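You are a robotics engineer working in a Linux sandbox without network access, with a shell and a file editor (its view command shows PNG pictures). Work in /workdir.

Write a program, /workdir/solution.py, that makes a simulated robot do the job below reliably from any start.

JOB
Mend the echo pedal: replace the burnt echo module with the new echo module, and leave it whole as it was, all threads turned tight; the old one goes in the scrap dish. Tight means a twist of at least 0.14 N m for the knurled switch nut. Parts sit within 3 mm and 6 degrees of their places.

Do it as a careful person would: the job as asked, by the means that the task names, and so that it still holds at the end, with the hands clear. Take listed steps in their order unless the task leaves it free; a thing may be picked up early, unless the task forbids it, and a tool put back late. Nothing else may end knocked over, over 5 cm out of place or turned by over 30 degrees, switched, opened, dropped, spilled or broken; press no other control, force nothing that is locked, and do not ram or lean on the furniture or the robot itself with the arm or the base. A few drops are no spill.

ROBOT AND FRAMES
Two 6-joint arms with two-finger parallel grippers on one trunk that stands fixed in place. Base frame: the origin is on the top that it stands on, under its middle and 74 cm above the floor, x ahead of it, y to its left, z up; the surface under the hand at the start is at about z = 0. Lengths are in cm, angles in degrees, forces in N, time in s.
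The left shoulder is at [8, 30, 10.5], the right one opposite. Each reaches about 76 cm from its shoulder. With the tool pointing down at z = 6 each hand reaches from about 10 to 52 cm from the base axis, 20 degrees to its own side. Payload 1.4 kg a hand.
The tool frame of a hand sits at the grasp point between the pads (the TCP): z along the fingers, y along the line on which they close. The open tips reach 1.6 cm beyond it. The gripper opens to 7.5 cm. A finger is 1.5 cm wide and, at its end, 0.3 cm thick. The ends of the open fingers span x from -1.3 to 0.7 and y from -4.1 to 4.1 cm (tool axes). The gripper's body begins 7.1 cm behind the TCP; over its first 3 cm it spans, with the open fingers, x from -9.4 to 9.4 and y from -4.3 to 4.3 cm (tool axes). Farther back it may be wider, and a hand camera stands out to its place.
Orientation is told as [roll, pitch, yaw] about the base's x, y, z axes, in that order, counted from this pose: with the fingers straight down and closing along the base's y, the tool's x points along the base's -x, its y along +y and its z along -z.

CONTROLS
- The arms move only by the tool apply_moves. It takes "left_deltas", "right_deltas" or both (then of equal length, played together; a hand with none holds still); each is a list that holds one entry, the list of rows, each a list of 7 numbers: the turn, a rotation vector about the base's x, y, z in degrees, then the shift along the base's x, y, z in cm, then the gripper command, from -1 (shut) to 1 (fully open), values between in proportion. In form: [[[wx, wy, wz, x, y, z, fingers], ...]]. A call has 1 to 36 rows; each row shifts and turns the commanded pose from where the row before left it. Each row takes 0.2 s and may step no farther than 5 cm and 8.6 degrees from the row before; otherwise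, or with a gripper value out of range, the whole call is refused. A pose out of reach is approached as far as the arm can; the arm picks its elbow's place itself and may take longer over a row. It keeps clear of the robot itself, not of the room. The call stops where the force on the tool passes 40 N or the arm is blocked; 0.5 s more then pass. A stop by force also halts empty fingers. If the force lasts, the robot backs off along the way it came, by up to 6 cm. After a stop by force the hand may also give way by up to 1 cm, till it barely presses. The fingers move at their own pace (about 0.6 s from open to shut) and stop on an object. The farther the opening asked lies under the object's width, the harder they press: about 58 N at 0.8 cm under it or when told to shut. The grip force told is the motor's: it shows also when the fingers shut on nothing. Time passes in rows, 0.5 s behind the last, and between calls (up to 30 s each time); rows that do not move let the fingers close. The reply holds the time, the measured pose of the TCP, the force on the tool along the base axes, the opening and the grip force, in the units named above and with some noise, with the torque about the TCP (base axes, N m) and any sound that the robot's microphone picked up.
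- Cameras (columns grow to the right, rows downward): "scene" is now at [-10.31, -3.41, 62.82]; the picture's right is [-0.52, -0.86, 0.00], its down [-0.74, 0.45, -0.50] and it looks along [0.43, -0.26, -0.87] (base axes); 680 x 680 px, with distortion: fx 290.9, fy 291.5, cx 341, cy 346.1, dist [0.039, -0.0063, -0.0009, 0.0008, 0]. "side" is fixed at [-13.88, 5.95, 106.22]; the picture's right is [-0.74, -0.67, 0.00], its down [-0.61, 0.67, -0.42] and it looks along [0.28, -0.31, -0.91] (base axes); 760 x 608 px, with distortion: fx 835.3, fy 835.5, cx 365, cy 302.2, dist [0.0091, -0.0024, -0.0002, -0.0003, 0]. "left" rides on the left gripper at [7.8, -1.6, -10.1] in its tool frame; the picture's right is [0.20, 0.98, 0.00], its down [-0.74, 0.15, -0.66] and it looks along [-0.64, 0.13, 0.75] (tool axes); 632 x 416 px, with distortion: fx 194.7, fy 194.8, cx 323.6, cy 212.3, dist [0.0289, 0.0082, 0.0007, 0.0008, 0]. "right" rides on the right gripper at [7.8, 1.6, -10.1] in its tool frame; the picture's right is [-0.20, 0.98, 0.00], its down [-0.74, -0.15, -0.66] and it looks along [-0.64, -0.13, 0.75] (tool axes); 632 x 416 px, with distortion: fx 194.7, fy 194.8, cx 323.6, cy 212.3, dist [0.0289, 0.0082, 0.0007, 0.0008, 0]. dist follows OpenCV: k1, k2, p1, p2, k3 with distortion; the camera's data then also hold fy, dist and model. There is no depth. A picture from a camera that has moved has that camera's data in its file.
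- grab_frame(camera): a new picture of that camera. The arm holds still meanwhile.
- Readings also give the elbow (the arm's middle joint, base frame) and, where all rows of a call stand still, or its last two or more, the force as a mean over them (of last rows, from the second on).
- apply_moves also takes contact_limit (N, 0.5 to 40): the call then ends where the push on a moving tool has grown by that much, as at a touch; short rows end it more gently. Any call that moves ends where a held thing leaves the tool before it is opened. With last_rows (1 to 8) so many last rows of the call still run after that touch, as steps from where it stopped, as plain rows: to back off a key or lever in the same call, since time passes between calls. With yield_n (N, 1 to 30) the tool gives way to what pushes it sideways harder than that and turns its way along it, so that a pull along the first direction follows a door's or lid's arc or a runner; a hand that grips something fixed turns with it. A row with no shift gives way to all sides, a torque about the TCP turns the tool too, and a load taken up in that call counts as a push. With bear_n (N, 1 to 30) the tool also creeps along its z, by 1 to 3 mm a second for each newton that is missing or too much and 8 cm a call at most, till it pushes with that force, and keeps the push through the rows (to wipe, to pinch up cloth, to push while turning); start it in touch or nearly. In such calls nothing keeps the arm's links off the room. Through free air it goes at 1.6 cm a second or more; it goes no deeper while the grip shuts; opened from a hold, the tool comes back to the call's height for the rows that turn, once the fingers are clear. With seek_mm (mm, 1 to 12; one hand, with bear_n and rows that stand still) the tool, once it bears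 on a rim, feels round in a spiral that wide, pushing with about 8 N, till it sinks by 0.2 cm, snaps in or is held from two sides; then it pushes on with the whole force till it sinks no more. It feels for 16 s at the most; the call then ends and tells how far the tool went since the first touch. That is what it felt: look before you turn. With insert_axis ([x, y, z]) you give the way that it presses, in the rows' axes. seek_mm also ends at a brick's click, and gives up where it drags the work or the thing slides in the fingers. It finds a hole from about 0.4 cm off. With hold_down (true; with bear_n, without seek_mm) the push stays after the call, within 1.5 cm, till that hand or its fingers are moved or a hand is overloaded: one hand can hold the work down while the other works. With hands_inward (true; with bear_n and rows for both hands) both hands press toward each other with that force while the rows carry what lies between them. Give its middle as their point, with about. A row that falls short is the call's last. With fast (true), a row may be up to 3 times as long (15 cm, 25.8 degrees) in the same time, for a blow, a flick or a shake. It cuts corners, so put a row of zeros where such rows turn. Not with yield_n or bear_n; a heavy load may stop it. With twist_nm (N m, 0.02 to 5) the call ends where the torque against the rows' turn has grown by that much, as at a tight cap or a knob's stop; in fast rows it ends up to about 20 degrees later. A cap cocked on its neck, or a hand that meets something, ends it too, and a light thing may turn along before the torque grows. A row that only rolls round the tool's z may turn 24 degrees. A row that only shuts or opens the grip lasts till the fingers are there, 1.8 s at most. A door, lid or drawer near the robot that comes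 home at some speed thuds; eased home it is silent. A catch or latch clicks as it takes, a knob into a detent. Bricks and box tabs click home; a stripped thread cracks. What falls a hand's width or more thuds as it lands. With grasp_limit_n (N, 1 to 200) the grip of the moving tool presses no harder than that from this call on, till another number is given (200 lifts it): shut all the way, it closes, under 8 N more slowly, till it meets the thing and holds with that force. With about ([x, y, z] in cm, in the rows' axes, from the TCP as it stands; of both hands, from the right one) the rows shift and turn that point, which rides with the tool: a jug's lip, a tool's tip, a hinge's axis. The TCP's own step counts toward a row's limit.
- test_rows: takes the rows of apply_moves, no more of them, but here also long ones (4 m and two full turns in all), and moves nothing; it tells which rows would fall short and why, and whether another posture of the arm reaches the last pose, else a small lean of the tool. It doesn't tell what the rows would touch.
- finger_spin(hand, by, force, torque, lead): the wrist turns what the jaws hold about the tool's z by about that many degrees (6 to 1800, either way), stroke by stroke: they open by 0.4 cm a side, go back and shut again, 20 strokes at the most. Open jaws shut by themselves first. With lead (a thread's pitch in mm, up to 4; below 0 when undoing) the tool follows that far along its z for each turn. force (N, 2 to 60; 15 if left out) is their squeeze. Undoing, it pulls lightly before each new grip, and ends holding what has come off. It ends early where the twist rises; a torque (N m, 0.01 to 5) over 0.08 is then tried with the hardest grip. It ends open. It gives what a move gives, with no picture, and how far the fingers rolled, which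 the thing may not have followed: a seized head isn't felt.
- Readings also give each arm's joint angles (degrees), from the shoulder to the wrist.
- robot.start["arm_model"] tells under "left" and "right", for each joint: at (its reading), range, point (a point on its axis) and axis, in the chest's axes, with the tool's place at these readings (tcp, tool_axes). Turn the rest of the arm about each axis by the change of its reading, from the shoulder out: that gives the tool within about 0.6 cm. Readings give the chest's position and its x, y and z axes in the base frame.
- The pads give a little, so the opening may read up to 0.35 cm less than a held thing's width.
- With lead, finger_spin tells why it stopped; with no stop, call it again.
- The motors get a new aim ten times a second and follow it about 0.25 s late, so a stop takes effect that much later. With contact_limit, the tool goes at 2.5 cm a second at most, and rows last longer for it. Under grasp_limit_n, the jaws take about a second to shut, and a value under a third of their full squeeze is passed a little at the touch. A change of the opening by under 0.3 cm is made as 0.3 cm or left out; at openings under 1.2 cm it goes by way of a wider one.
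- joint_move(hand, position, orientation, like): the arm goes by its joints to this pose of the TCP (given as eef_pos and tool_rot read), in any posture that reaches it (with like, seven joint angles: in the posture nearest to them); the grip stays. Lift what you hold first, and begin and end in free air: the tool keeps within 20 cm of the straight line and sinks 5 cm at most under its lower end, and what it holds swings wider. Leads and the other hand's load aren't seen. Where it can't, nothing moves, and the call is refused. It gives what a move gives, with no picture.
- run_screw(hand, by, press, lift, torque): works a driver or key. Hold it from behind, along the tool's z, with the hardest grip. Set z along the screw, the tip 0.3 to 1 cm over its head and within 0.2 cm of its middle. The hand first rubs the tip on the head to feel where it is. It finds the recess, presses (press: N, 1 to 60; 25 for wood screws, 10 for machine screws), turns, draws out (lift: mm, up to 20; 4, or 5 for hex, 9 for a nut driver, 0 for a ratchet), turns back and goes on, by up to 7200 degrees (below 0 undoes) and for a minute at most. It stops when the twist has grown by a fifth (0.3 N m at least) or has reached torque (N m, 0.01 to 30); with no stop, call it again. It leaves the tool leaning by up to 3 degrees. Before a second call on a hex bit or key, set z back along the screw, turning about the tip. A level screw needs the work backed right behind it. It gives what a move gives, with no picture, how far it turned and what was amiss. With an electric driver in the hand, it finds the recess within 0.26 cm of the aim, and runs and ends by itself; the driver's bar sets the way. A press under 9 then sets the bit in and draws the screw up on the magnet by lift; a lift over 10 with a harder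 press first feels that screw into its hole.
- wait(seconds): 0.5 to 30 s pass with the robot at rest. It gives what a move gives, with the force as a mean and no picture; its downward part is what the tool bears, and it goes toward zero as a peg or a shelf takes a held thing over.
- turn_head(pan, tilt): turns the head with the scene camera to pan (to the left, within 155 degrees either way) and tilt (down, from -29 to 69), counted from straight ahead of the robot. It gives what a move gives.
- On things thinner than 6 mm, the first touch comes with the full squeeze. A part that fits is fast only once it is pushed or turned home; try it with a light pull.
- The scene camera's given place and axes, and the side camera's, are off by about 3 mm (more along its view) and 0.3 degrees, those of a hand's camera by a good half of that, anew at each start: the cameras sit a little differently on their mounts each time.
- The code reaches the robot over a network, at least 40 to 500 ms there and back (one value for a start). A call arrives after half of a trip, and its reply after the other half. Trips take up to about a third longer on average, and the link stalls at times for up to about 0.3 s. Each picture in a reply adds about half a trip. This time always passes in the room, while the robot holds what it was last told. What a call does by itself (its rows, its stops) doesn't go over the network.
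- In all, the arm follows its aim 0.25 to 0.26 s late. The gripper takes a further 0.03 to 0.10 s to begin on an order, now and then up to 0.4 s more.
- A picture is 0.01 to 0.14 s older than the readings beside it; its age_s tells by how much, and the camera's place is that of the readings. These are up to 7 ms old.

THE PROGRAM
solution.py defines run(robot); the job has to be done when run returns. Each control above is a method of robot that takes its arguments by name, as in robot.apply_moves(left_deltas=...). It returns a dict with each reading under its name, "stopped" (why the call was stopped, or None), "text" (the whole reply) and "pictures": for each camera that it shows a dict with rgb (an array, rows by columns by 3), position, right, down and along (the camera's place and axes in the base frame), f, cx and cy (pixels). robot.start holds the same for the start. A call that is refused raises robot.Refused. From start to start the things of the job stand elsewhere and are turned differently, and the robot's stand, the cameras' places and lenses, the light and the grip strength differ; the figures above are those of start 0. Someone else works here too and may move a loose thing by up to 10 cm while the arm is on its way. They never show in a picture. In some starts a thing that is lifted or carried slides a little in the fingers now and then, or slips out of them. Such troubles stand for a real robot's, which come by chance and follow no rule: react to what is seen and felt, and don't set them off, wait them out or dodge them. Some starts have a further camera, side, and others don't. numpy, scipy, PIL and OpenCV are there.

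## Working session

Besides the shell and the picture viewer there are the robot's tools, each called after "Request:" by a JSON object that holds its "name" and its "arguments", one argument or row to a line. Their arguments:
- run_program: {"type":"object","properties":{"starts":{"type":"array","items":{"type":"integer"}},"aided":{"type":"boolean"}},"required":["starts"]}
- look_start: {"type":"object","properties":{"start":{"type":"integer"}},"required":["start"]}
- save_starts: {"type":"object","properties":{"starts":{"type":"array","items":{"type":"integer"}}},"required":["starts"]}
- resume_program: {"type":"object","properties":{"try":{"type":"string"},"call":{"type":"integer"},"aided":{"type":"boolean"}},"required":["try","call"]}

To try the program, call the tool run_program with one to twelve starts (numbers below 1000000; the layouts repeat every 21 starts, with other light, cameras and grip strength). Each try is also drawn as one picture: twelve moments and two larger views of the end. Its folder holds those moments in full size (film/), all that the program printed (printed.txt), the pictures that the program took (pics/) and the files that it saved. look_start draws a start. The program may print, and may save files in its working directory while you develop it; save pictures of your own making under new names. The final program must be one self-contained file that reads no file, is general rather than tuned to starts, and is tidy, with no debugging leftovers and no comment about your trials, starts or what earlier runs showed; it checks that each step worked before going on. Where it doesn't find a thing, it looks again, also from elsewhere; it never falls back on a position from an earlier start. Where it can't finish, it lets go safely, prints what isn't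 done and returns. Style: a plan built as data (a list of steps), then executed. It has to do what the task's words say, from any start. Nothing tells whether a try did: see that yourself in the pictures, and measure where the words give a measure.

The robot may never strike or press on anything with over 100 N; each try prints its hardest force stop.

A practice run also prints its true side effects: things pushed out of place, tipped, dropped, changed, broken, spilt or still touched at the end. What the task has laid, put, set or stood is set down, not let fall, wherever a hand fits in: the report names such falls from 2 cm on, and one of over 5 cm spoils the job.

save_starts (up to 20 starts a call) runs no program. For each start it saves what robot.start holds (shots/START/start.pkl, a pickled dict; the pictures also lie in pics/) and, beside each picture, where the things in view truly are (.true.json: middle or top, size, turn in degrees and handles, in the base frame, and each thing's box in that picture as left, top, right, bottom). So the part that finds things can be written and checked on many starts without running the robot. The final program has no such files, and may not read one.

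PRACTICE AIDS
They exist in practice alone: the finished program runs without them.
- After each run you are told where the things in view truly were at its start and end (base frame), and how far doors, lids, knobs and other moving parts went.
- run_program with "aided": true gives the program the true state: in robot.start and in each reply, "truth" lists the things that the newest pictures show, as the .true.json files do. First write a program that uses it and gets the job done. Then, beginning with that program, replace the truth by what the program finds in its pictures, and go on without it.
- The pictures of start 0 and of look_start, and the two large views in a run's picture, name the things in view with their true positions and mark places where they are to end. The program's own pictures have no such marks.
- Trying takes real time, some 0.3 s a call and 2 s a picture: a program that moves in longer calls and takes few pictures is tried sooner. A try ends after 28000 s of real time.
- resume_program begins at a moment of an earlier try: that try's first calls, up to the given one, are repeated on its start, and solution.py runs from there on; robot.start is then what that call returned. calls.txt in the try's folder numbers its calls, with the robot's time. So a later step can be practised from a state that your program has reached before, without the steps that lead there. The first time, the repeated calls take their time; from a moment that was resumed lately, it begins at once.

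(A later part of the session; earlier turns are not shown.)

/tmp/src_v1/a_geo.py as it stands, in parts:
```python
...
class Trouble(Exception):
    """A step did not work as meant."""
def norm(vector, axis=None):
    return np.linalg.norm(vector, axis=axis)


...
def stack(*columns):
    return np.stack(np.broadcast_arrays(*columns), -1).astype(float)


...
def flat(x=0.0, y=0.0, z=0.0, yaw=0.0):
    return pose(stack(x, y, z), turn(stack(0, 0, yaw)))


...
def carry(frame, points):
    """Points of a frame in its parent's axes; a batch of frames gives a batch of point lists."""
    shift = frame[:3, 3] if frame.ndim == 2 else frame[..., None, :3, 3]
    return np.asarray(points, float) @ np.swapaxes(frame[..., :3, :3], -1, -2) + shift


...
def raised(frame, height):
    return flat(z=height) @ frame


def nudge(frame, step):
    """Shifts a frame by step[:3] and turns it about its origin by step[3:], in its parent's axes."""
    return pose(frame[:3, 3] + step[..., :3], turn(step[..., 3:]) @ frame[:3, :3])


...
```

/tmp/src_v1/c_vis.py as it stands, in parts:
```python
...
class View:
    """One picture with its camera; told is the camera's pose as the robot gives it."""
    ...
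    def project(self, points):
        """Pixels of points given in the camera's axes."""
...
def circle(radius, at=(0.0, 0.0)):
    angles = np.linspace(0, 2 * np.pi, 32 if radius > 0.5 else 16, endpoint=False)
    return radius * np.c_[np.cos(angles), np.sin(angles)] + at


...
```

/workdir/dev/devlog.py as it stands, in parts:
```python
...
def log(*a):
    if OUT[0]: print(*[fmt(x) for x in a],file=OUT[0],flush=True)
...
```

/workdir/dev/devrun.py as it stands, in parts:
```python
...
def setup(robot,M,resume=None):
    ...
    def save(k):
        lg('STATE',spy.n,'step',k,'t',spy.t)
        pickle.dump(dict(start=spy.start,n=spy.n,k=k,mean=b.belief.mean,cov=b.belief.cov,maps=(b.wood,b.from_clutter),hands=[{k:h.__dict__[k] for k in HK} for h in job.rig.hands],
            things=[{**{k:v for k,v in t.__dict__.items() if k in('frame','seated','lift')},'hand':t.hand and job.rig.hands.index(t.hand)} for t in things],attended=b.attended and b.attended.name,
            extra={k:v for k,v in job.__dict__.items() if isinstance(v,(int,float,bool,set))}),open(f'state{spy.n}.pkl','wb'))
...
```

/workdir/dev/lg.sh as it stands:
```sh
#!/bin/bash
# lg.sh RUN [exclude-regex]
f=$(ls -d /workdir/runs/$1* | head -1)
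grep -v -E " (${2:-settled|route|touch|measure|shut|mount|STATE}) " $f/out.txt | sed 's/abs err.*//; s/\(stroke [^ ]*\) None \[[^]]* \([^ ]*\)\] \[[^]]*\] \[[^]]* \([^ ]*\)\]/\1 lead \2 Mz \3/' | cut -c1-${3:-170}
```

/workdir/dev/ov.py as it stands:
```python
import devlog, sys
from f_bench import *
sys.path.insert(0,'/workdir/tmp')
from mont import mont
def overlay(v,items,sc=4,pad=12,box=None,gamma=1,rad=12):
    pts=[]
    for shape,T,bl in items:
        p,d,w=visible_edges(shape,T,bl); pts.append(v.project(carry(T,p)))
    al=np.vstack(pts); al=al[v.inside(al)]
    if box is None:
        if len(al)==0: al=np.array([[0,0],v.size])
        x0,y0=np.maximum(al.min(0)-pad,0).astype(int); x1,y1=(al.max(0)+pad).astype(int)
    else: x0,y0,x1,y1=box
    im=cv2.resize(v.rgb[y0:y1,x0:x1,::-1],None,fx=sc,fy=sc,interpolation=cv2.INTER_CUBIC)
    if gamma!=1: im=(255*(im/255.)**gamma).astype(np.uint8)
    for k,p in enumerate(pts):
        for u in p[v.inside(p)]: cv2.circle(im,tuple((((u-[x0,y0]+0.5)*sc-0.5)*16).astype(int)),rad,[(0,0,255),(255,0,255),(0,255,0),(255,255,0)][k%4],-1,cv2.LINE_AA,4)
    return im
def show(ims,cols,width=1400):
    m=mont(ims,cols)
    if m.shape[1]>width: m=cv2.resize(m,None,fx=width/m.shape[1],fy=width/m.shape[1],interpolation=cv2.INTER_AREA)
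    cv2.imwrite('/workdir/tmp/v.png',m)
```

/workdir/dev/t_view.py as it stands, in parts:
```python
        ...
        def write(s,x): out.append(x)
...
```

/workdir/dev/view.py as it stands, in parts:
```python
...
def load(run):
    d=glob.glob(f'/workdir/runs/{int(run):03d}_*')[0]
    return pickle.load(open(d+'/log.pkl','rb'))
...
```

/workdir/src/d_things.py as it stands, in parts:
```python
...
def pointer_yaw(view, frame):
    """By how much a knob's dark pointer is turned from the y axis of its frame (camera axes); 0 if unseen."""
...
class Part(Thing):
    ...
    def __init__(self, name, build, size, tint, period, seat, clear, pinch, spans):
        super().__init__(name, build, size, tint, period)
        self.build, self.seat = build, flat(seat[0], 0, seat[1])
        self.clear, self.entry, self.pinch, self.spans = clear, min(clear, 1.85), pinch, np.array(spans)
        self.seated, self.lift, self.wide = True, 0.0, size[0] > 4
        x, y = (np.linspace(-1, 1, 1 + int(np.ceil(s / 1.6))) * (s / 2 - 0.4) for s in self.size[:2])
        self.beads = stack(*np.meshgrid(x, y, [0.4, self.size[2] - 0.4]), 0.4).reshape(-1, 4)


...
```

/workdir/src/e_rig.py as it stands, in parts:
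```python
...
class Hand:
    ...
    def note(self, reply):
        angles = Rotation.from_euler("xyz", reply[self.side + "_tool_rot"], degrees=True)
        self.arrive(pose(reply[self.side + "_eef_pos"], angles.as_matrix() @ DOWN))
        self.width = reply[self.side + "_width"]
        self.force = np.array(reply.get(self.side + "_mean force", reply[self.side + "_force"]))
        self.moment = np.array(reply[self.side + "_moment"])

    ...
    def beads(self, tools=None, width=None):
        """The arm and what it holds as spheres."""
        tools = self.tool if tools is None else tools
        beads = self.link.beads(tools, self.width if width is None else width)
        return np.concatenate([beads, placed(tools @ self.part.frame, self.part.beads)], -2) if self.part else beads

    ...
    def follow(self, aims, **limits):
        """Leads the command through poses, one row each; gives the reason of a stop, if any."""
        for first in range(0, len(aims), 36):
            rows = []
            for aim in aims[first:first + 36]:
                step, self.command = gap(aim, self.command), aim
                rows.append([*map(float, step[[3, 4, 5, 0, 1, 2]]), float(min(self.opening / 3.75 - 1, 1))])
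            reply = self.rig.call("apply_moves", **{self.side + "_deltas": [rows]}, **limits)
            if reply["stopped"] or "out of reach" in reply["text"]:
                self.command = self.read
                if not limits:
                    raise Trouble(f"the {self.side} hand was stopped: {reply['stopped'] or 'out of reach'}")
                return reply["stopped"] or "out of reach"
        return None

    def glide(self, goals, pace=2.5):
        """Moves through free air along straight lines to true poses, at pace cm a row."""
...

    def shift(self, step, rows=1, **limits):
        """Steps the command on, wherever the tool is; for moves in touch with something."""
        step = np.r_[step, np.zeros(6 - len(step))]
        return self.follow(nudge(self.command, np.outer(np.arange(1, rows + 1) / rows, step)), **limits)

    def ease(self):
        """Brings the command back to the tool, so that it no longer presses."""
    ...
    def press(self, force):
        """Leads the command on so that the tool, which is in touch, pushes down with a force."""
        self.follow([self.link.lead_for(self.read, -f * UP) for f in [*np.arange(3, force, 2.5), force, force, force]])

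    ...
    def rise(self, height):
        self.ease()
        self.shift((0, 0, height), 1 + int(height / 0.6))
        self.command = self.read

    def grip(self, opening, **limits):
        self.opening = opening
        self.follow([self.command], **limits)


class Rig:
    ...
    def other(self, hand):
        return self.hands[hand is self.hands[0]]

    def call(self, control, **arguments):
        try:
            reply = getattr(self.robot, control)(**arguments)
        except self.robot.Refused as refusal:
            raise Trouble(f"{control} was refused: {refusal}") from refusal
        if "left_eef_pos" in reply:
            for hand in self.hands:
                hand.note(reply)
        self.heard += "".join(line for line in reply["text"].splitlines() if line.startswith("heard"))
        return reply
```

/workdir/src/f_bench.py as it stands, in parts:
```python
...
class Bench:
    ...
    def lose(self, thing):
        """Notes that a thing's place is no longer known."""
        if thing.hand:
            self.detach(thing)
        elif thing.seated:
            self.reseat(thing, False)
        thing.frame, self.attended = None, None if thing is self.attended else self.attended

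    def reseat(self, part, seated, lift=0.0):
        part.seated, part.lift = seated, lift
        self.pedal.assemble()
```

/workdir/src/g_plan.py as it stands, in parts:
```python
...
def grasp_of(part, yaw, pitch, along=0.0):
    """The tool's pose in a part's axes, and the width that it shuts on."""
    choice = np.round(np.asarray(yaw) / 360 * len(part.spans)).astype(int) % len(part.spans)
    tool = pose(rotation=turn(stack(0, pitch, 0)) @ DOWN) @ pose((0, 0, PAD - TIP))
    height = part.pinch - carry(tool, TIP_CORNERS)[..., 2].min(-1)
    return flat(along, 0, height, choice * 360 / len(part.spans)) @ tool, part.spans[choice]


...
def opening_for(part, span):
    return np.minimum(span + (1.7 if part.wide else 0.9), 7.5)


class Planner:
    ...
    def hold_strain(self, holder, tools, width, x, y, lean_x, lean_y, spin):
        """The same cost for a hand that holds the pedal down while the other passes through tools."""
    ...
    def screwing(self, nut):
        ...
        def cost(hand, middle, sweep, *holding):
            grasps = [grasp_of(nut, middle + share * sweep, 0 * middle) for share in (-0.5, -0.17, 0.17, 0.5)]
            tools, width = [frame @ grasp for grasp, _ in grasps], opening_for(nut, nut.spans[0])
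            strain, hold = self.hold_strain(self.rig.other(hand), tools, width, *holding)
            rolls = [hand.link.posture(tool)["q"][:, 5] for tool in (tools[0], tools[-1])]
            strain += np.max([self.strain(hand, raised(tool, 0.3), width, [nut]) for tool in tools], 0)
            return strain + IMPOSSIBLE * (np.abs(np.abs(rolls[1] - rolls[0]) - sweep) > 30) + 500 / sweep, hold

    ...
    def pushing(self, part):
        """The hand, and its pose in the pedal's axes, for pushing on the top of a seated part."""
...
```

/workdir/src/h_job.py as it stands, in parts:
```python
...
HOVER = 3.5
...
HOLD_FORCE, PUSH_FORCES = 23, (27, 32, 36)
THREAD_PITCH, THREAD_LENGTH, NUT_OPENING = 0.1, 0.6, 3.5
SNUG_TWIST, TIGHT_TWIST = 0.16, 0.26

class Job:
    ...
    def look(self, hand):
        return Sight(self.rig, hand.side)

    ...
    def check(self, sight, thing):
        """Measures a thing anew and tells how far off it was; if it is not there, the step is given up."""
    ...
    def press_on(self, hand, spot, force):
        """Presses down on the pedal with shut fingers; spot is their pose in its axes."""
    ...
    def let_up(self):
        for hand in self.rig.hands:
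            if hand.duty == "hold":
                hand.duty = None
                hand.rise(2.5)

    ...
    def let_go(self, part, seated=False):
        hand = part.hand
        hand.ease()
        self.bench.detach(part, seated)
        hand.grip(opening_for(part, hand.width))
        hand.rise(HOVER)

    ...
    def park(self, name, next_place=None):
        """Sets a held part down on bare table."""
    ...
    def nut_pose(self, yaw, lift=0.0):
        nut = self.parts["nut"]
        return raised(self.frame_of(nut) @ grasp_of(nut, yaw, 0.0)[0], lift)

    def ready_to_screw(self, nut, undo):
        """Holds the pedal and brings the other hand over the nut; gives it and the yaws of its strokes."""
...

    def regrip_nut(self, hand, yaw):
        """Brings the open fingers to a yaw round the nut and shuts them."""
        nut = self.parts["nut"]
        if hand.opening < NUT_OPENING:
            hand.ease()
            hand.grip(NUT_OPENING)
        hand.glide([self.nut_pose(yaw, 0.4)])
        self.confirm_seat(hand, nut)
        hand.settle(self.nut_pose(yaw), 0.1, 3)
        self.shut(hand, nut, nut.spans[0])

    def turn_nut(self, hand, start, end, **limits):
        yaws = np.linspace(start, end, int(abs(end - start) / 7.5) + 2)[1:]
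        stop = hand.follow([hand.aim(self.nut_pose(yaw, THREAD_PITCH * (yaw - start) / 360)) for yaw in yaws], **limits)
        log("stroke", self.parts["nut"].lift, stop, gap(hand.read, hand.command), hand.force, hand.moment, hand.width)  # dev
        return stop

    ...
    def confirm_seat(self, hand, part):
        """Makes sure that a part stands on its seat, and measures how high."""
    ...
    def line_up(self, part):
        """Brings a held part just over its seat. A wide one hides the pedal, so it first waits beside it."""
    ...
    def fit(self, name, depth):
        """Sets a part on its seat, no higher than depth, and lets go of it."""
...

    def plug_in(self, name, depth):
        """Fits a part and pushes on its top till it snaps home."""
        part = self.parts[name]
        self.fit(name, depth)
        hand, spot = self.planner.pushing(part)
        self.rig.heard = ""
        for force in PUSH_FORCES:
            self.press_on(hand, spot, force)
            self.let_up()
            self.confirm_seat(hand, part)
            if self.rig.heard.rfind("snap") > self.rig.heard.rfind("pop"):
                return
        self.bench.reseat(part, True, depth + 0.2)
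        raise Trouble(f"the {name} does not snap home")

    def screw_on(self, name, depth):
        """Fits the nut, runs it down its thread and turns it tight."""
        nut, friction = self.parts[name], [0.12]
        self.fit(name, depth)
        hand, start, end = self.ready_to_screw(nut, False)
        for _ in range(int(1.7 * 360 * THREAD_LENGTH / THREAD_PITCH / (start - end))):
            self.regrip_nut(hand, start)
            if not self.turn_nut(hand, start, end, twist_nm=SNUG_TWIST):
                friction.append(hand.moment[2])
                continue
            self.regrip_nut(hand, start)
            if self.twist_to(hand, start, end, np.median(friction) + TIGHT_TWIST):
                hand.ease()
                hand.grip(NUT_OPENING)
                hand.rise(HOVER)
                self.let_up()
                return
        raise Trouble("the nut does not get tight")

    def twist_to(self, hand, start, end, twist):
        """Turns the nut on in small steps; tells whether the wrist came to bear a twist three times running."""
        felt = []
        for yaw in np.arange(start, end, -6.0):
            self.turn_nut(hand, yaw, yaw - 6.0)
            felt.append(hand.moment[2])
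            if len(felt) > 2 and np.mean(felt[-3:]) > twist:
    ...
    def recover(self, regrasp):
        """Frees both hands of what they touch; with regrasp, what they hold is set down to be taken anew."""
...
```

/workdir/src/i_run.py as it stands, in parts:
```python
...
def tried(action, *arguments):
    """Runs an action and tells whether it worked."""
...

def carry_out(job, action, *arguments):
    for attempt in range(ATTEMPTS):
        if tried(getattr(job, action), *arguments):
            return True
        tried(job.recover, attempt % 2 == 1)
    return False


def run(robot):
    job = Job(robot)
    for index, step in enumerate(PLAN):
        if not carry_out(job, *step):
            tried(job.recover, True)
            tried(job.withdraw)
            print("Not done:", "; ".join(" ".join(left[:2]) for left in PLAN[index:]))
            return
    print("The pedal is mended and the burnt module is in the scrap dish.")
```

```bash
cd /workdir; ls runs | tail -2; grep -n -E "^(62[6-9]|63[0-9]|64[0-2]|69[3-9]|70[0-9]) " runs/034_start8/out.txt | cut -c1-330 | grep -v -E "settled|mount"; ls runs/034_start8/pics | tr '\n' ' ' | sed 's/[0-9]*_[a-z]*.json//g' | cut -c1-1200
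```

```text
033_start8
034_start8
148:626 stroke 0.00 None [-0.59 0.06 -0.01 -0.22 0.96 2.38] [-1.50 0.00 0.20] [0.03 -0.18 0.33] 1.93
149:632    !! apply_moves (left hand out of reach, approached as far as the arm can: row 1 (row 1: the arm would meet the other arm; short by 0.4 cm and 1.0 degrees) stopped in row 2 (left hand): the arm was blocked (hand on the other arm); the commanded pose is now the measured one)
150:632 TROUBLE screw_on the left hand was stopped: stopped in row 2 (left hand): the arm was blocked (hand on the other arm); the commanded pose is now the measured one
151:636    !! apply_moves (the right forearm leant on something, up to 6 N)
152:638 best right [82.31 143.43 -7.06 -1.12 -3.10 -26.76 -81.94] 4.29
153:638 route right [15.00 0.00 0.00 0.00] 0.00
154:639 route left [8.40 0.00 0.00 0.00] 0.00
155:641 measure left pedal 0.18 270 2.19 [-0.28 0.32 -0.32 0.03 0.53 0.65] [0.36 0.30 0.42 0.45 0.73 0.68]
156:641 measure left pedal 0.18 269 2.94 [0.04 0.54 -0.10 0.12 0.14 -1.79] [0.47 0.42 0.42 0.45 0.73 2.11]
157:641 measure left pedal 0.87 269 9.32 [3.93 0.93 0.06 0.03 -0.05 -13.07] [1.57 1.56 0.42 0.45 0.73 8.27]
158:641 TROUBLE screw_on the pedal has been moved
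159:642 best right [93.00 154.95 -7.10 -0.91 10.89 -24.44 -70.02] 4.17
160:642 route left [9.26 0.00 0.00 0.00] 0.00
208:693 stroke 0.00 None [-0.27 0.52 -0.03 1.13 1.13 2.07] [1.10 2.40 0.30] [0.07 -0.02 0.24] 1.93
209:697 measure right pedal 0.26 149 12.20 [-0.49 -0.51 0.08 -0.11 0.19 0.59] [0.24 0.27 0.23 0.58 0.49 0.77]
210:697 measure right pedal 0.25 148 3.17 [-0.50 -0.33 0.08 0.10 0.16 -1.02] [0.38 0.40 0.23 0.58 0.49 2.14]
211:697 measure right pedal 0.23 118 1.45 [-1.75 0.54 -0.02 -0.01 -0.00 -0.91] [1.55 1.55 0.23 0.58 0.49 8.28]
212:697 TROUBLE screw_on the pedal is not where it was
213:701    !! apply_moves (left hand out of reach, approached as far as the arm can: row 8 (row 8: the arm would meet the other arm; short by 0.9 cm and 2.0 degrees))
214:701 TROUBLE recover the left hand was stopped: out of reach
215:702 spot pedal ()
216:703 spot pedal ()
217:704 spot pedal ()
218:704 route right [10.65 0.00 0.00 0.00] 0.00
219:705    !! apply_moves (right hand out of reach, approached as far as the arm can: row 3 (row 3: the arm would meet the other arm; short by 1.2 cm and 3.0 degrees))
220:705 route right [11.72 0.00 0.00 0.00] 0.00
221:707 spot pedal ()
222:708 spot pedal ()
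223:708 route right [13.84 0.00 0.00 0.00] 0.10
224:709    !! apply_moves (right hand out of reach, approached as far as the arm can: row 12 (row 12: the arm would meet the other arm; short by 0.5 cm and 1.0 degrees))
225:709 TROUBLE screw_on the pedal is not in sight
 528_right.png  530_right.png  533_right.png  536_right.png  540_right.png  542_right.png  545_right.png  548_right.png  555_right.png  560_right.png  563_left.png  566_left.png  572_right.png  574_right.png  581_right.png  590_right.png  597_right.png  605_right.png  612_right.png  618_right.png  625_right.png  632_right.png  639_right.png  647_right.png  655_right.png  662_right.png  671_right.png  679_right.png  705_left.png  708_left.png  712_left.png  719_right.png  721_right.png  727_right.png  762_right.png  767_right.png  768_scene.png  769_side.png  772_right.png  773_scene.png  777_right.png  778_scene.png  779_side.png  781_right.png  782_scene.png  784_right.png  785_scene.png  791_left.png  794_left.png  799_left.png  806_right.png  808_right.png 
```

View /workdir/runs/034_start8/film.png

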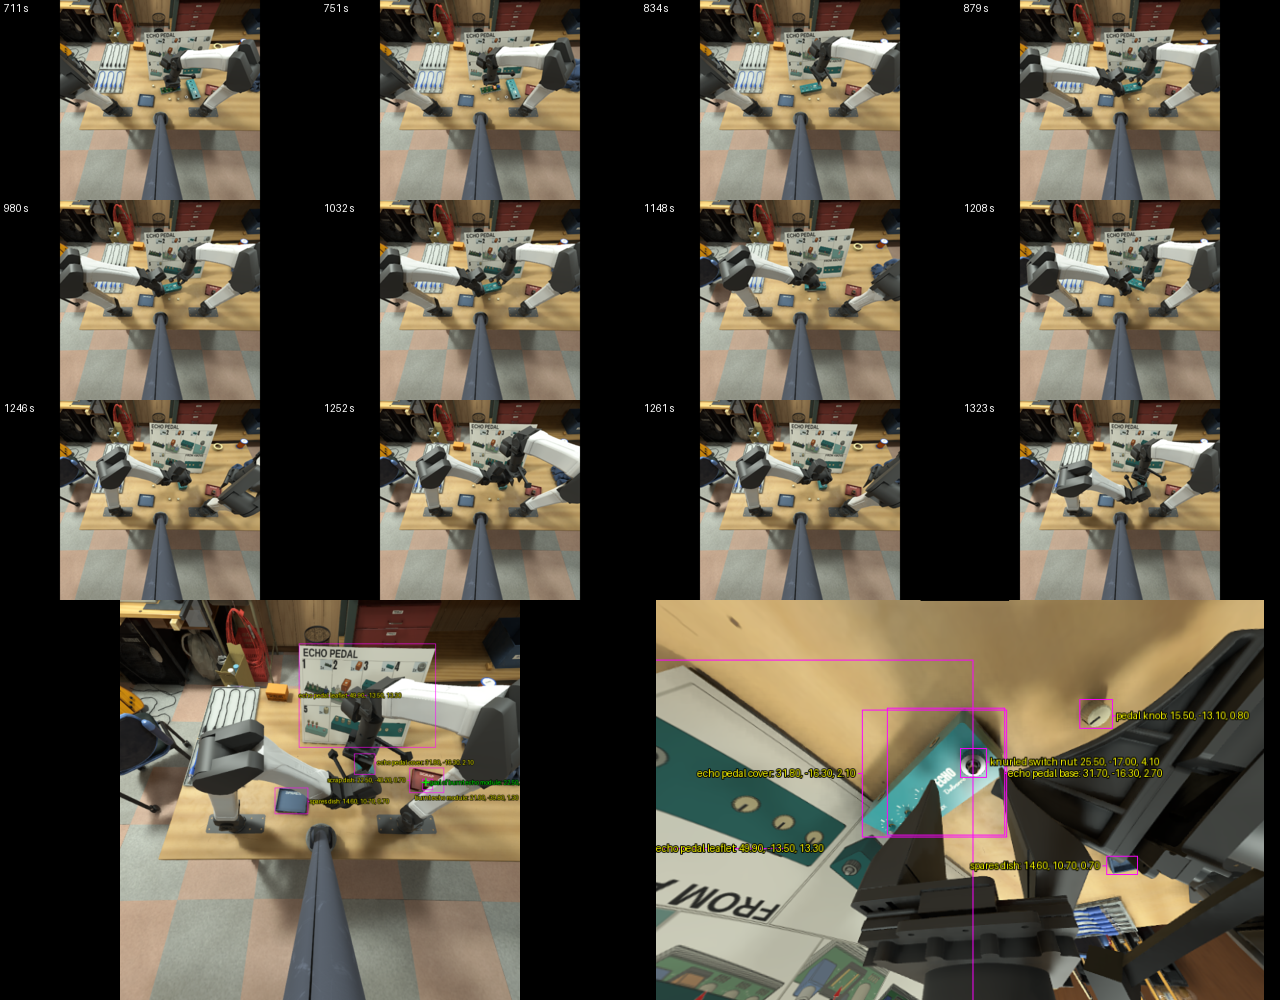

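```bash
cd /workdir; python - <<'EOF'
s=open('src/e_rig.py').read()
s=s.replace('''            if reply["stopped"] or "out of reach" in reply["text"]:
                self.command = self.read
                if not limits:
                    raise Trouble(f"the {self.side} hand was stopped: {reply['stopped'] or 'out of reach'}")
                return reply["stopped"] or "out of reach"
        return None
''','''            if reply["stopped"] and limits and "torque" in reply["stopped"]:
                return True
            if reply["stopped"] or ("out of reach" in reply["text"] and norm(gap(aim, self.read)[:3]) > 1.5):
                self.command = self.read
                raise Trouble(f"the {self.side} hand was stopped: {reply['stopped'] or 'out of reach'}")
        return False
''')
s=s.replace('''one row each; gives the reason of a stop, if any."""''','''one row each; tells whether a limit on the twist ended that."""''')
s=s.replace('''                hand.note(reply)
        self.heard''','''                hand.note(reply)
                if reply["stopped"]:
                    hand.command = hand.read
        self.heard''')
s=s.replace('''    def shift(self, step, rows=1, **limits):''','''    def shift(self, step, rows=1):''').replace("return self.follow(nudge(self.command, np.outer(np.arange(1, rows + 1) / rows, step)), **limits)","self.follow(nudge(self.command, np.outer(np.arange(1, rows + 1) / rows, step)))")
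s=s.replace('''    def grip(self, opening, **limits):
        self.opening = opening
        self.follow([self.command], **limits)''','''    def grip(self, opening):
        self.opening = opening
        self.follow([self.command])''')
open('src/e_rig.py','w').write(s)

s=open('src/g_plan.py').read()
s=s.replace('''            grasps = [grasp_of(nut, middle + share * sweep, 0 * middle) for share in (-0.5, -0.17, 0.17, 0.5)]
            tools, width = [frame @ grasp for grasp, _ in grasps], opening_for(nut, nut.spans[0])
            strain, hold = self.hold_strain(self.rig.other(hand), tools, width, *holding)
''','''            grasps = [grasp_of(nut, middle + share * sweep, 0 * middle) for share in np.linspace(-0.5, 0.5, 5)]
            tools, width = [frame @ grasp for grasp, _ in grasps], opening_for(nut, nut.spans[0])
            lifted = [raised(tool, 3.5) for tool in tools]
            strain, hold = self.hold_strain(self.rig.other(hand), tools + lifted, width, *holding)
''')
open('src/g_plan.py','w').write(s)

s=open('src/d_things.py').read()
s=s.replace("self.seated, self.lift, self.wide = True, 0.0, size[0] > 4\n","self.seated, self.home, self.lift, self.wide = True, False, 0.0, size[0] > 4\n")
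open('src/d_things.py','w').write(s)

s=open('src/h_job.py').read()
i=s.index('    def plug_in(self'); 
s=s[:i]+'''    def plug_in(self, name, depth):
        """Fits a part and pushes on its top till it snaps home."""
        part = self.parts[name]
        if part.home:
            return
        self.fit(name, depth)
        hand, spot = self.planner.pushing(part)
        for force in PUSH_FORCES:
            self.press_on(hand, spot, force)
            self.let_up()
            self.confirm_seat(hand, part)
            part.home = self.rig.heard.rfind("snap") > self.rig.heard.rfind("pop")
            if part.home:
                return
        self.bench.reseat(part, True, depth + 0.2)
        raise Trouble(f"the {name} does not snap home")

    def screw_on(self, name, depth):
        """Fits the nut, runs it down its thread and turns it tight."""
        nut, friction = self.parts[name], [0.12]
        if nut.home:
            return
        self.fit(name, depth)
        hand, start, end = self.ready_to_screw(nut, False)
        for _ in range(int(1.7 * 360 * THREAD_LENGTH / THREAD_PITCH / (start - end))):
            self.regrip_nut(hand, start)
            if not self.turn_nut(hand, start, end, twist_nm=SNUG_TWIST):
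                friction.append(hand.moment[2])
                continue
            log("holder after stop", self.rig.other(hand).force)  # dev
            self.rig.other(hand).press(HOLD_FORCE)
            self.regrip_nut(hand, start)
            nut.home = self.twist_to(hand, start, np.median(friction) + TIGHT_TWIST)
            if nut.home:
                self.release_nut(hand)
                hand.rise(HOVER)
                self.confirm_seat(hand, nut)
                self.let_up()
                return
        raise Trouble("the nut does not get tight")

    def twist_to(self, hand, start, twist):
        """Turns the nut on in small steps; tells whether the wrist came to bear a twist."""
        holder, felt = self.rig.other(hand), []
        held_at = holder.read
        for yaw in np.arange(start, start - 60, -5.0):
            self.turn_nut(hand, yaw, yaw - 5.0)
            log("holder", holder.force, gap(holder.read, held_at))  # dev
            felt.append(hand.moment[2])
            if len(felt) > 2 and np.mean(felt[-3:]) > twist:
                return True
            if norm(gap(holder.read, held_at)[:3]) > 0.8:
                raise Trouble("the pedal turns with the nut")
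        return False

    # when a step has gone wrong

    def free(self, hand):
        """Takes a hand clear of what it touches."""
        if hand.duty != "rest":
            hand.ease()
            if hand.part and hand.width < hand.part.size.min() / 2:
                self.bench.lose(hand.part)
            if not hand.part and hand.opening < hand.width - 0.3:
                hand.grip(min(hand.width + 1.2, 7.5))
            hand.duty = None
            hand.rise(float(np.clip(7.5 - hand.beads()[:, 2].min(), 0.5, 6.0)))

    def put_aside(self, hand):
        if hand.part:
            self.park(hand.part.name)
'''
s=s.replace('''        if hand.opening < NUT_OPENING:
            hand.ease()
            hand.grip(NUT_OPENING)
        hand.glide([self.nut_pose(yaw, 0.4)])''','''        self.release_nut(hand)
        hand.glide([self.nut_pose(yaw, 0.4)])''')
s=s.replace('''    def regrip_nut(self''','''    def release_nut(self, hand):
        if hand.opening < NUT_OPENING:
            hand.ease()
            hand.grip(NUT_OPENING)

    def regrip_nut(self''')
s=s.replace('''        hand = part.hand
        self.check(self.look(hand), part)
        self.line_up(part)''','''        hand, self.rig.heard = part.hand, ""
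        self.check(self.look(hand), part)
        self.line_up(part)''')
s=s.replace("SNUG_TWIST, TIGHT_TWIST = 0.16, 0.26","SNUG_TWIST, TIGHT_TWIST = 0.18, 0.25")
open('src/h_job.py','w').write(s)

s=open('src/i_run.py').read()
s=s.replace('''def carry_out(job''','''def recover(job, empty_hands):
    """Frees the hands, the one that holds the pedal last, and may set down what they carry."""
    for hand in sorted(job.rig.hands, key=lambda hand: hand.duty == "hold"):
        tried(job.free, hand)
    for hand in job.rig.hands if empty_hands else ():
        tried(job.put_aside, hand)


def carry_out(job''').replace("tried(job.recover, attempt % 2 == 1)","recover(job, attempt % 2 == 1)").replace("            tried(job.recover, True)\n","")
open('src/i_run.py','w').write(s)
s=open('dev/devrun.py').read()
s=s.replace("if k in('frame','seated','lift')","if k in('frame','seated','lift','home')")
open('dev/devrun.py','w').write(s)
EOF
python -c "import solution"
```

```text
(no output)
```

Request:
{"name": "resume_program", "arguments": {
  "try": "031_start8",
  "call": 471,
  "aided": true
}}

```text
start 8: the program ran to its end; ended at 1384 s after 332 calls; force stops 0; side effects: none; picture: runs/035_start8/film.png
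truly, at the start (base frame, cm): echo pedal base middle [24.3, -7.7, 2.7], turned -77.0 degrees; echo pedal cover middle [24.3, -7.6, 2.2], turned -77.0 degrees; new echo module middle [14.2, 10.8, 1.3], turned -95.0 degrees; knurled switch nut middle [25.8, -13.8, 4.1], turned -77.0 degrees; pedal knob middle [22.9, -1.6, 4.6], turned -77.0 degrees; pedal knob middle [23.6, -4.7, 4.6], turned -77.0 degrees; pedal knob middle [24.4, -7.8, 4.6], turned -77.0 degrees; scrap dish top [22.5, -40.2, 0.4], turned -106.0 degrees; patch lead middle [34.7, 33.7, 0.7]; power plug middle [46.7, 31.6, 0.9], turned -90.0 degrees; power plug middle [46.7, 35.6, 0.9], turned -90.0 degrees; power plug middle [46.7, 38.8, 0.9], turned -90.0 degrees; patch lead middle [34.7, 40.9, 0.7]; patch plug middle [24.8, 31.6, 1.1], turned -90.0 degrees; patch lead tray middle [31.2, 40.8, 0.5], turned -90.0 degrees; power plug middle [46.7, 42.8, 0.9], turned -90.0 degrees
truly, at the end (base frame, cm): echo pedal base middle [24.4, -8.0, 2.7], turned -78.0 degrees; echo pedal cover middle [24.5, -7.9, 2.1], turned -78.0 degrees; knurled switch nut middle [25.7, -14.1, 4.1], turned -93.0 degrees; pedal knob middle [23.1, -1.9, 4.6], turned -70.0 degrees; pedal knob middle [23.8, -5.0, 4.6], turned -91.0 degrees; pedal knob middle [24.4, -8.2, 4.6], turned -91.0 degrees; burnt echo module middle [21.0, -39.8, 1.3], turned 70.0 degrees; scrap dish top [22.5, -40.2, 0.4], turned -106.0 degrees; patch plug middle [24.8, 42.8, 1.1], turned -90.0 degrees; patch plug middle [24.8, 46.0, 1.1], turned -90.0 degrees; patch plug middle [24.8, 38.8, 1.1], turned -90.0 degrees; patch plug middle [24.8, 50.0, 1.1], turned -90.0 degrees; scrap dish middle [22.5, -40.2, 0.7], turned -106.0 degrees; patch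 plug middle [24.8, 35.6, 1.1], turned -90.0 degrees; patch lead tray middle [31.2, 40.8, 0.5], turned -90.0 degrees; patch plug middle [24.8, 31.6, 1.1], turned -90.0 degrees
done 1384.3
```

```bash
cd /workdir; dev/lg.sh 035 | grep -v -E "TRUTH seat nut|gauge nut|stroke 0.[1-6]" | cut -c1-150
```

```text
471 == screw_on nut 0.90
471 best right [113.98 -7.67 0.00] 0.70
490    TRUTH observe nut believed [-0.13 0.04 3.16 0.83 0.55 0.29] true [-0.21 0.13 3.15 47.00] tilt 0 
493    TRUTH observe nut believed [-0.01 0.01 2.18 -0.15 0.01 0.14] true [-0.12 0.11 2.15 47.00] tilt 1 
496    TRUTH observe nut believed [0.05 0.01 1.92 -0.11 0.02 0.07] true [-0.02 0.09 1.85 47.00] tilt 1 
503    TRUTH observe nut believed [0.04 -0.08 0.66 -0.08 -0.01 0.42] true [0.03 0.09 0.55 49.00] tilt 0 
503 borne [0.04 -0.08 0.66 -0.08 -0.01 0.42] [0.50 0.90 5.50]
507 best right [110.81 160.00 -7.10 -0.50 11.05 -22.88 -85.51] 3.89
519 holding left [-0.48 0.86 19.70] [-0.68 -0.06 -0.88 0.43 2.22 -0.31]
602 stroke 0.04 False [-0.19 0.03 -0.16 -0.48 0.90 1.24] [2.20 3.00 0.10] [-0.21 -0.02 0.12] 1.96
608 stroke 0.05 False [-0.16 0.03 -0.05 -0.16 0.95 0.68] [5.70 5.10 2.40] [-0.36 0.14 0.12] 2.07
614 stroke 0.00 False [-0.17 -0.03 0.03 -0.46 0.55 1.78] [1.90 1.20 0.90] [-0.02 0.12 0.21] 1.93
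622    !! apply_moves (stopped in row 3 (right hand): the torque grew by the amount asked; the commanded pose is now the measured one)
622 stroke 0.00 True [0.00 0.00 0.00 0.00 0.00 0.00] [-0.50 0.70 -0.10] [-0.21 0.06 -0.04] 2.07
622 holder after stop [0.40 0.20 3.00]
631 stroke 0.00 False [-0.06 -0.08 0.02 -0.19 0.01 1.73] [-3.30 -3.60 0.60] [0.03 0.03 0.27] 2.02
631 holder [-1.90 3.20 26.80] [0.00 0.00 0.00 0.00 0.00 0.00]
632 stroke 0.00 False [-0.08 -0.07 0.02 -0.38 0.11 2.15] [1.60 4.30 1.80] [-0.18 0.18 0.40] 2.02
632 holder [-2.60 2.10 26.00] [0.00 0.00 0.00 0.00 0.00 0.00]
633 stroke 0.00 False [-0.08 -0.08 0.01 -0.63 0.12 2.26] [-1.00 1.90 0.00] [0.00 0.12 0.43] 2.02
633 holder [-1.80 2.10 27.50] [0.00 0.00 0.00 0.00 0.00 0.00]
640 == plug_in knob 1 0.45
640 best left [56.54 -5.55 0.00] 0.40
643 pointer 0.58 -1.00 -0.64
646 pointer 0.68 -5.00 2.53
649 pointer 0.84 -3.00 0.67
654 pointer 0.84 3.00 -0.30
656 pointer 0.57 0.00 0.38
656    TRUTH observe knob 1 believed [-0.09 0.09 2.55 -0.38 -0.13 0.80] true [-0.30 0.16 2.70 5.00] tilt 1 
659 pointer 0.79 -3.00 -0.51
659    TRUTH observe knob 1 believed [-0.14 -0.14 1.23 -0.28 0.29 -3.46] true [-0.26 -0.16 1.30 4.00] tilt 0 
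661 pointer 0.83 -1.00 0.20
661    TRUTH observe knob 1 believed [-0.06 -0.09 1.22 0.12 0.34 -1.86] true [-0.24 -0.06 1.30 6.00] tilt 1 
667 pointer 0.67 2.00 -1.02
667    TRUTH observe knob 1 believed [0.08 -0.11 0.72 0.10 -0.26 1.13] true [-0.05 -0.10 0.80 8.00] tilt 1 
667 borne [0.08 -0.11 0.72 0.10 -0.26 1.13] [2.00 -3.50 4.10]
671 pointer 0.82 -1.00 -0.10
671    TRUTH observe knob 1 believed [0.08 0.03 -0.04 -0.14 0.15 -0.55] true [-0.12 0.02 0.10 8.00] tilt 1 
671 borne [0.08 0.03 -0.04 -0.14 0.15 -0.55] [1.70 -1.80 2.40]
675 gauge knob 1 0.72 55.50 [0.02 -0.01 0.07 0.02 0.03 -0.00] was 0.00
675    TRUTH seat knob 1 believed [0.00 0.00 0.07 0.00 0.00 0.00] true [-0.03 -0.00 0.10 8.00] tilt 0 
675 best left [0.54 -1.28 -81.83] 0.10
687    !! apply_moves (heard: snap)
687 holding left [-0.14 -0.56 24.11] [-0.48 0.33 -0.61 0.79 1.35 0.21]
691 gauge knob 1 1.00 48.50 [0.01 0.00 0.13 -0.02 0.02 0.00] was 0.07
691    TRUTH seat knob 1 believed [0.00 0.00 0.13 0.00 0.00 0.00] true [-0.03 -0.00 0.00 8.00] tilt 0 
691 == plug_in knob 2 0.45
691 best right [180.00 -5.27 0.00] 0.41
694 pointer 0.50 10.00 0.87
697 pointer 0.61 4.00 0.74
701 pointer 0.67 3.00 -3.58
707 pointer 0.61 1.00 -0.26
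709 pointer 0.69 -3.00 2.14
709    TRUTH observe knob 2 believed [-0.24 0.02 2.54 0.34 0.43 -0.51] true [-0.24 0.08 2.60 -14.00] tilt 1 
712 pointer 0.69 -2.00 1.85
712    TRUTH observe knob 2 believed [0.00 0.08 1.57 0.08 0.13 -0.18] true [-0.03 0.13 1.60 -14.00] tilt 0 
715 pointer 0.73 -2.00 1.89
715    TRUTH observe knob 2 believed [0.12 0.04 1.18 -0.21 -0.01 -0.19] true [0.07 0.11 1.20 -14.00] tilt 0 
721 pointer 0.70 -1.00 0.63
721    TRUTH observe knob 2 believed [0.06 0.17 0.89 0.20 0.15 -0.47] true [0.09 0.21 0.90 -14.00] tilt 1 
721 borne [0.06 0.17 0.89 0.20 0.15 -0.47] [1.20 1.50 3.80]
726 pointer 0.69 -2.00 2.15
726    TRUTH observe knob 2 believed [-0.04 -0.04 0.04 -0.57 0.39 0.23] true [-0.05 0.04 0.10 -13.00] tilt 1 
726 borne [-0.04 -0.04 0.04 -0.57 0.39 0.23] [0.50 0.80 3.70]
730 gauge knob 2 0.77 55.50 [-0.00 -0.01 0.03 0.00 -0.00 -0.00] was 0.00
730    TRUTH seat knob 2 believed [0.00 0.00 0.03 0.00 0.00 0.00] true [-0.05 0.04 0.10 -13.00] tilt 0 
730 best right [1.54 1.14 36.12] 0.14
741    !! apply_moves (heard: snap)
741 holding right [0.71 1.21 24.51] [-0.05 -0.27 -0.47 -0.74 -0.04 0.32]
745 gauge knob 2 0.65 49.50 [0.01 -0.02 0.06 0.01 0.00 -0.00] was 0.03
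745    TRUTH seat knob 2 believed [0.00 0.00 0.06 0.00 0.00 0.00] true [-0.05 0.04 0.00 -13.00] tilt 0 
745 == plug_in knob 3 0.45
745 best right [180.00 -4.67 0.00] 0.37
747 pointer 0.44 7.00 1.19
750 pointer 0.63 8.00 -2.97
755 pointer 0.69 0.00 -1.03
761 pointer 0.68 -3.00 2.30
763 pointer 0.70 -3.00 3.03
763    TRUTH observe knob 3 believed [-0.27 -0.16 2.41 0.12 0.55 0.48] true [-0.32 -0.08 2.50 -15.00] tilt 1 
766 pointer 0.76 -3.00 2.65
766    TRUTH observe knob 3 believed [0.11 0.03 1.63 -0.09 0.13 -0.53] true [0.02 0.06 1.70 -16.00] tilt 1 
769 pointer 0.75 -4.00 3.04
769    TRUTH observe knob 3 believed [0.16 0.10 1.16 -0.00 0.05 -1.06] true [0.14 0.13 1.20 -15.00] tilt 1 
775 pointer 0.72 -2.00 1.35
775    TRUTH observe knob 3 believed [0.03 0.24 0.93 0.26 0.42 -0.67] true [-0.04 0.27 1.00 -14.00] tilt 1 
775 borne [0.03 0.24 0.93 0.26 0.42 -0.67] [1.10 2.00 3.40]
781 pointer 0.75 -2.00 1.63
781    TRUTH observe knob 3 believed [0.01 -0.03 0.06 -0.00 -0.08 0.32] true [-0.08 0.08 0.10 -13.00] tilt 1 
781 borne [0.01 -0.03 0.06 -0.00 -0.08 0.32] [1.10 1.70 6.00]
785 gauge knob 3 0.90 55.50 [0.00 -0.00 0.05 -0.02 0.02 0.00] was 0.00
785    TRUTH seat knob 3 believed [0.00 0.00 0.05 0.00 0.00 0.00] true [-0.08 0.08 0.10 -13.00] tilt 0 
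785 best right [1.40 1.47 -146.26] 0.14
798    !! apply_moves (heard: snap)
798 holding right [0.55 -0.11 23.00] [-0.25 -0.12 -0.39 -0.71 0.61 0.01]
802 gauge knob 3 0.91 50.50 [0.01 -0.02 0.04 -0.01 0.00 -0.00] was 0.05
802    TRUTH seat knob 3 believed [0.00 0.00 0.04 0.00 0.00 0.00] true [-0.00 -0.04 0.00 -13.00] tilt 0 
802 == withdraw
```

```bash
cd /workdir; df -h . | tail -1; du -sh runs; cat > dev/t_ptr.py <<'EOF'
import sys,glob,pickle; sys.path.insert(0,'/workdir/dev'); import devlog
sys.argv=['x']
from tr import crop,show
from h_job import *
def view_of(d):
    return View(dict(rgb=d['rgb'],right=[1,0,0],down=[0,1,0],along=[0,0,1],position=[0,0,0],f=d['focal'][0],fy=d['focal'][1],cx=d['centre'][0],cy=d['centre'][1],dist=d['dist']))
if __name__=='__main__':
    ims=[]
    for n in (656,667,675,709,721,730,763,775,785):
        f=glob.glob(f'/workdir/runs/035_start8/tr/{n:04d}_knob*')[0]; d=pickle.load(open(f,'rb')); v=view_of(d)
        print(n,[round(pointer_yaw(v,d['frame']@flat(z=dz)),1) for dz in (0,0.05,0.1,0.15)])
        px=d['px']; c=px.mean(0); sc=9; M=np.array([[sc,0,200-sc*c[0]],[0,sc,200-sc*c[1]]])
        im=cv2.warpAffine(d['rgb'][...,::-1],M,(400,400),flags=cv2.INTER_CUBIC)
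        for u in np.vstack([px,v.project(carry(d['frame'],stack(0,np.linspace(0,0.8,5),1.5)))])@M[:,:2].T+M[:,2]: cv2.circle(im,tuple((u*16).astype(int)),20,(0,0,255),-1,cv2.LINE_AA,4)
        ims.append(im)
    show(ims,3)
EOF
python dev/t_ptr.py
```

```text
/dev/vda        252G  3.5G   78G   5% /
1.8G	runs
656 [np.float64(0.4), np.float64(3.5), np.float64(6.6), np.float64(9.8)]
667 [np.float64(0.9), np.float64(3.8), np.float64(6.6), np.float64(9.5)]
675 [np.float64(0.7), np.float64(3.0), np.float64(5.3), np.float64(7.6)]
709 [np.float64(-1.0), np.float64(-5.9), np.float64(-11.1), np.float64(-16.9)]
721 [np.float64(-0.4), np.float64(-5.4), np.float64(-10.9), np.float64(-16.3)]
730 [np.float64(-3.5), np.float64(-7.6), np.float64(-11.6), np.float64(-15.6)]
763 [np.float64(0.0), np.float64(-5.1), np.float64(-10.2), np.float64(-15.3)]
775 [np.float64(-0.8), np.float64(-5.7), np.float64(-10.9), np.float64(-16.0)]
785 [np.float64(-3.7), np.float64(-7.5), np.float64(-11.1), np.float64(-14.9)]
```

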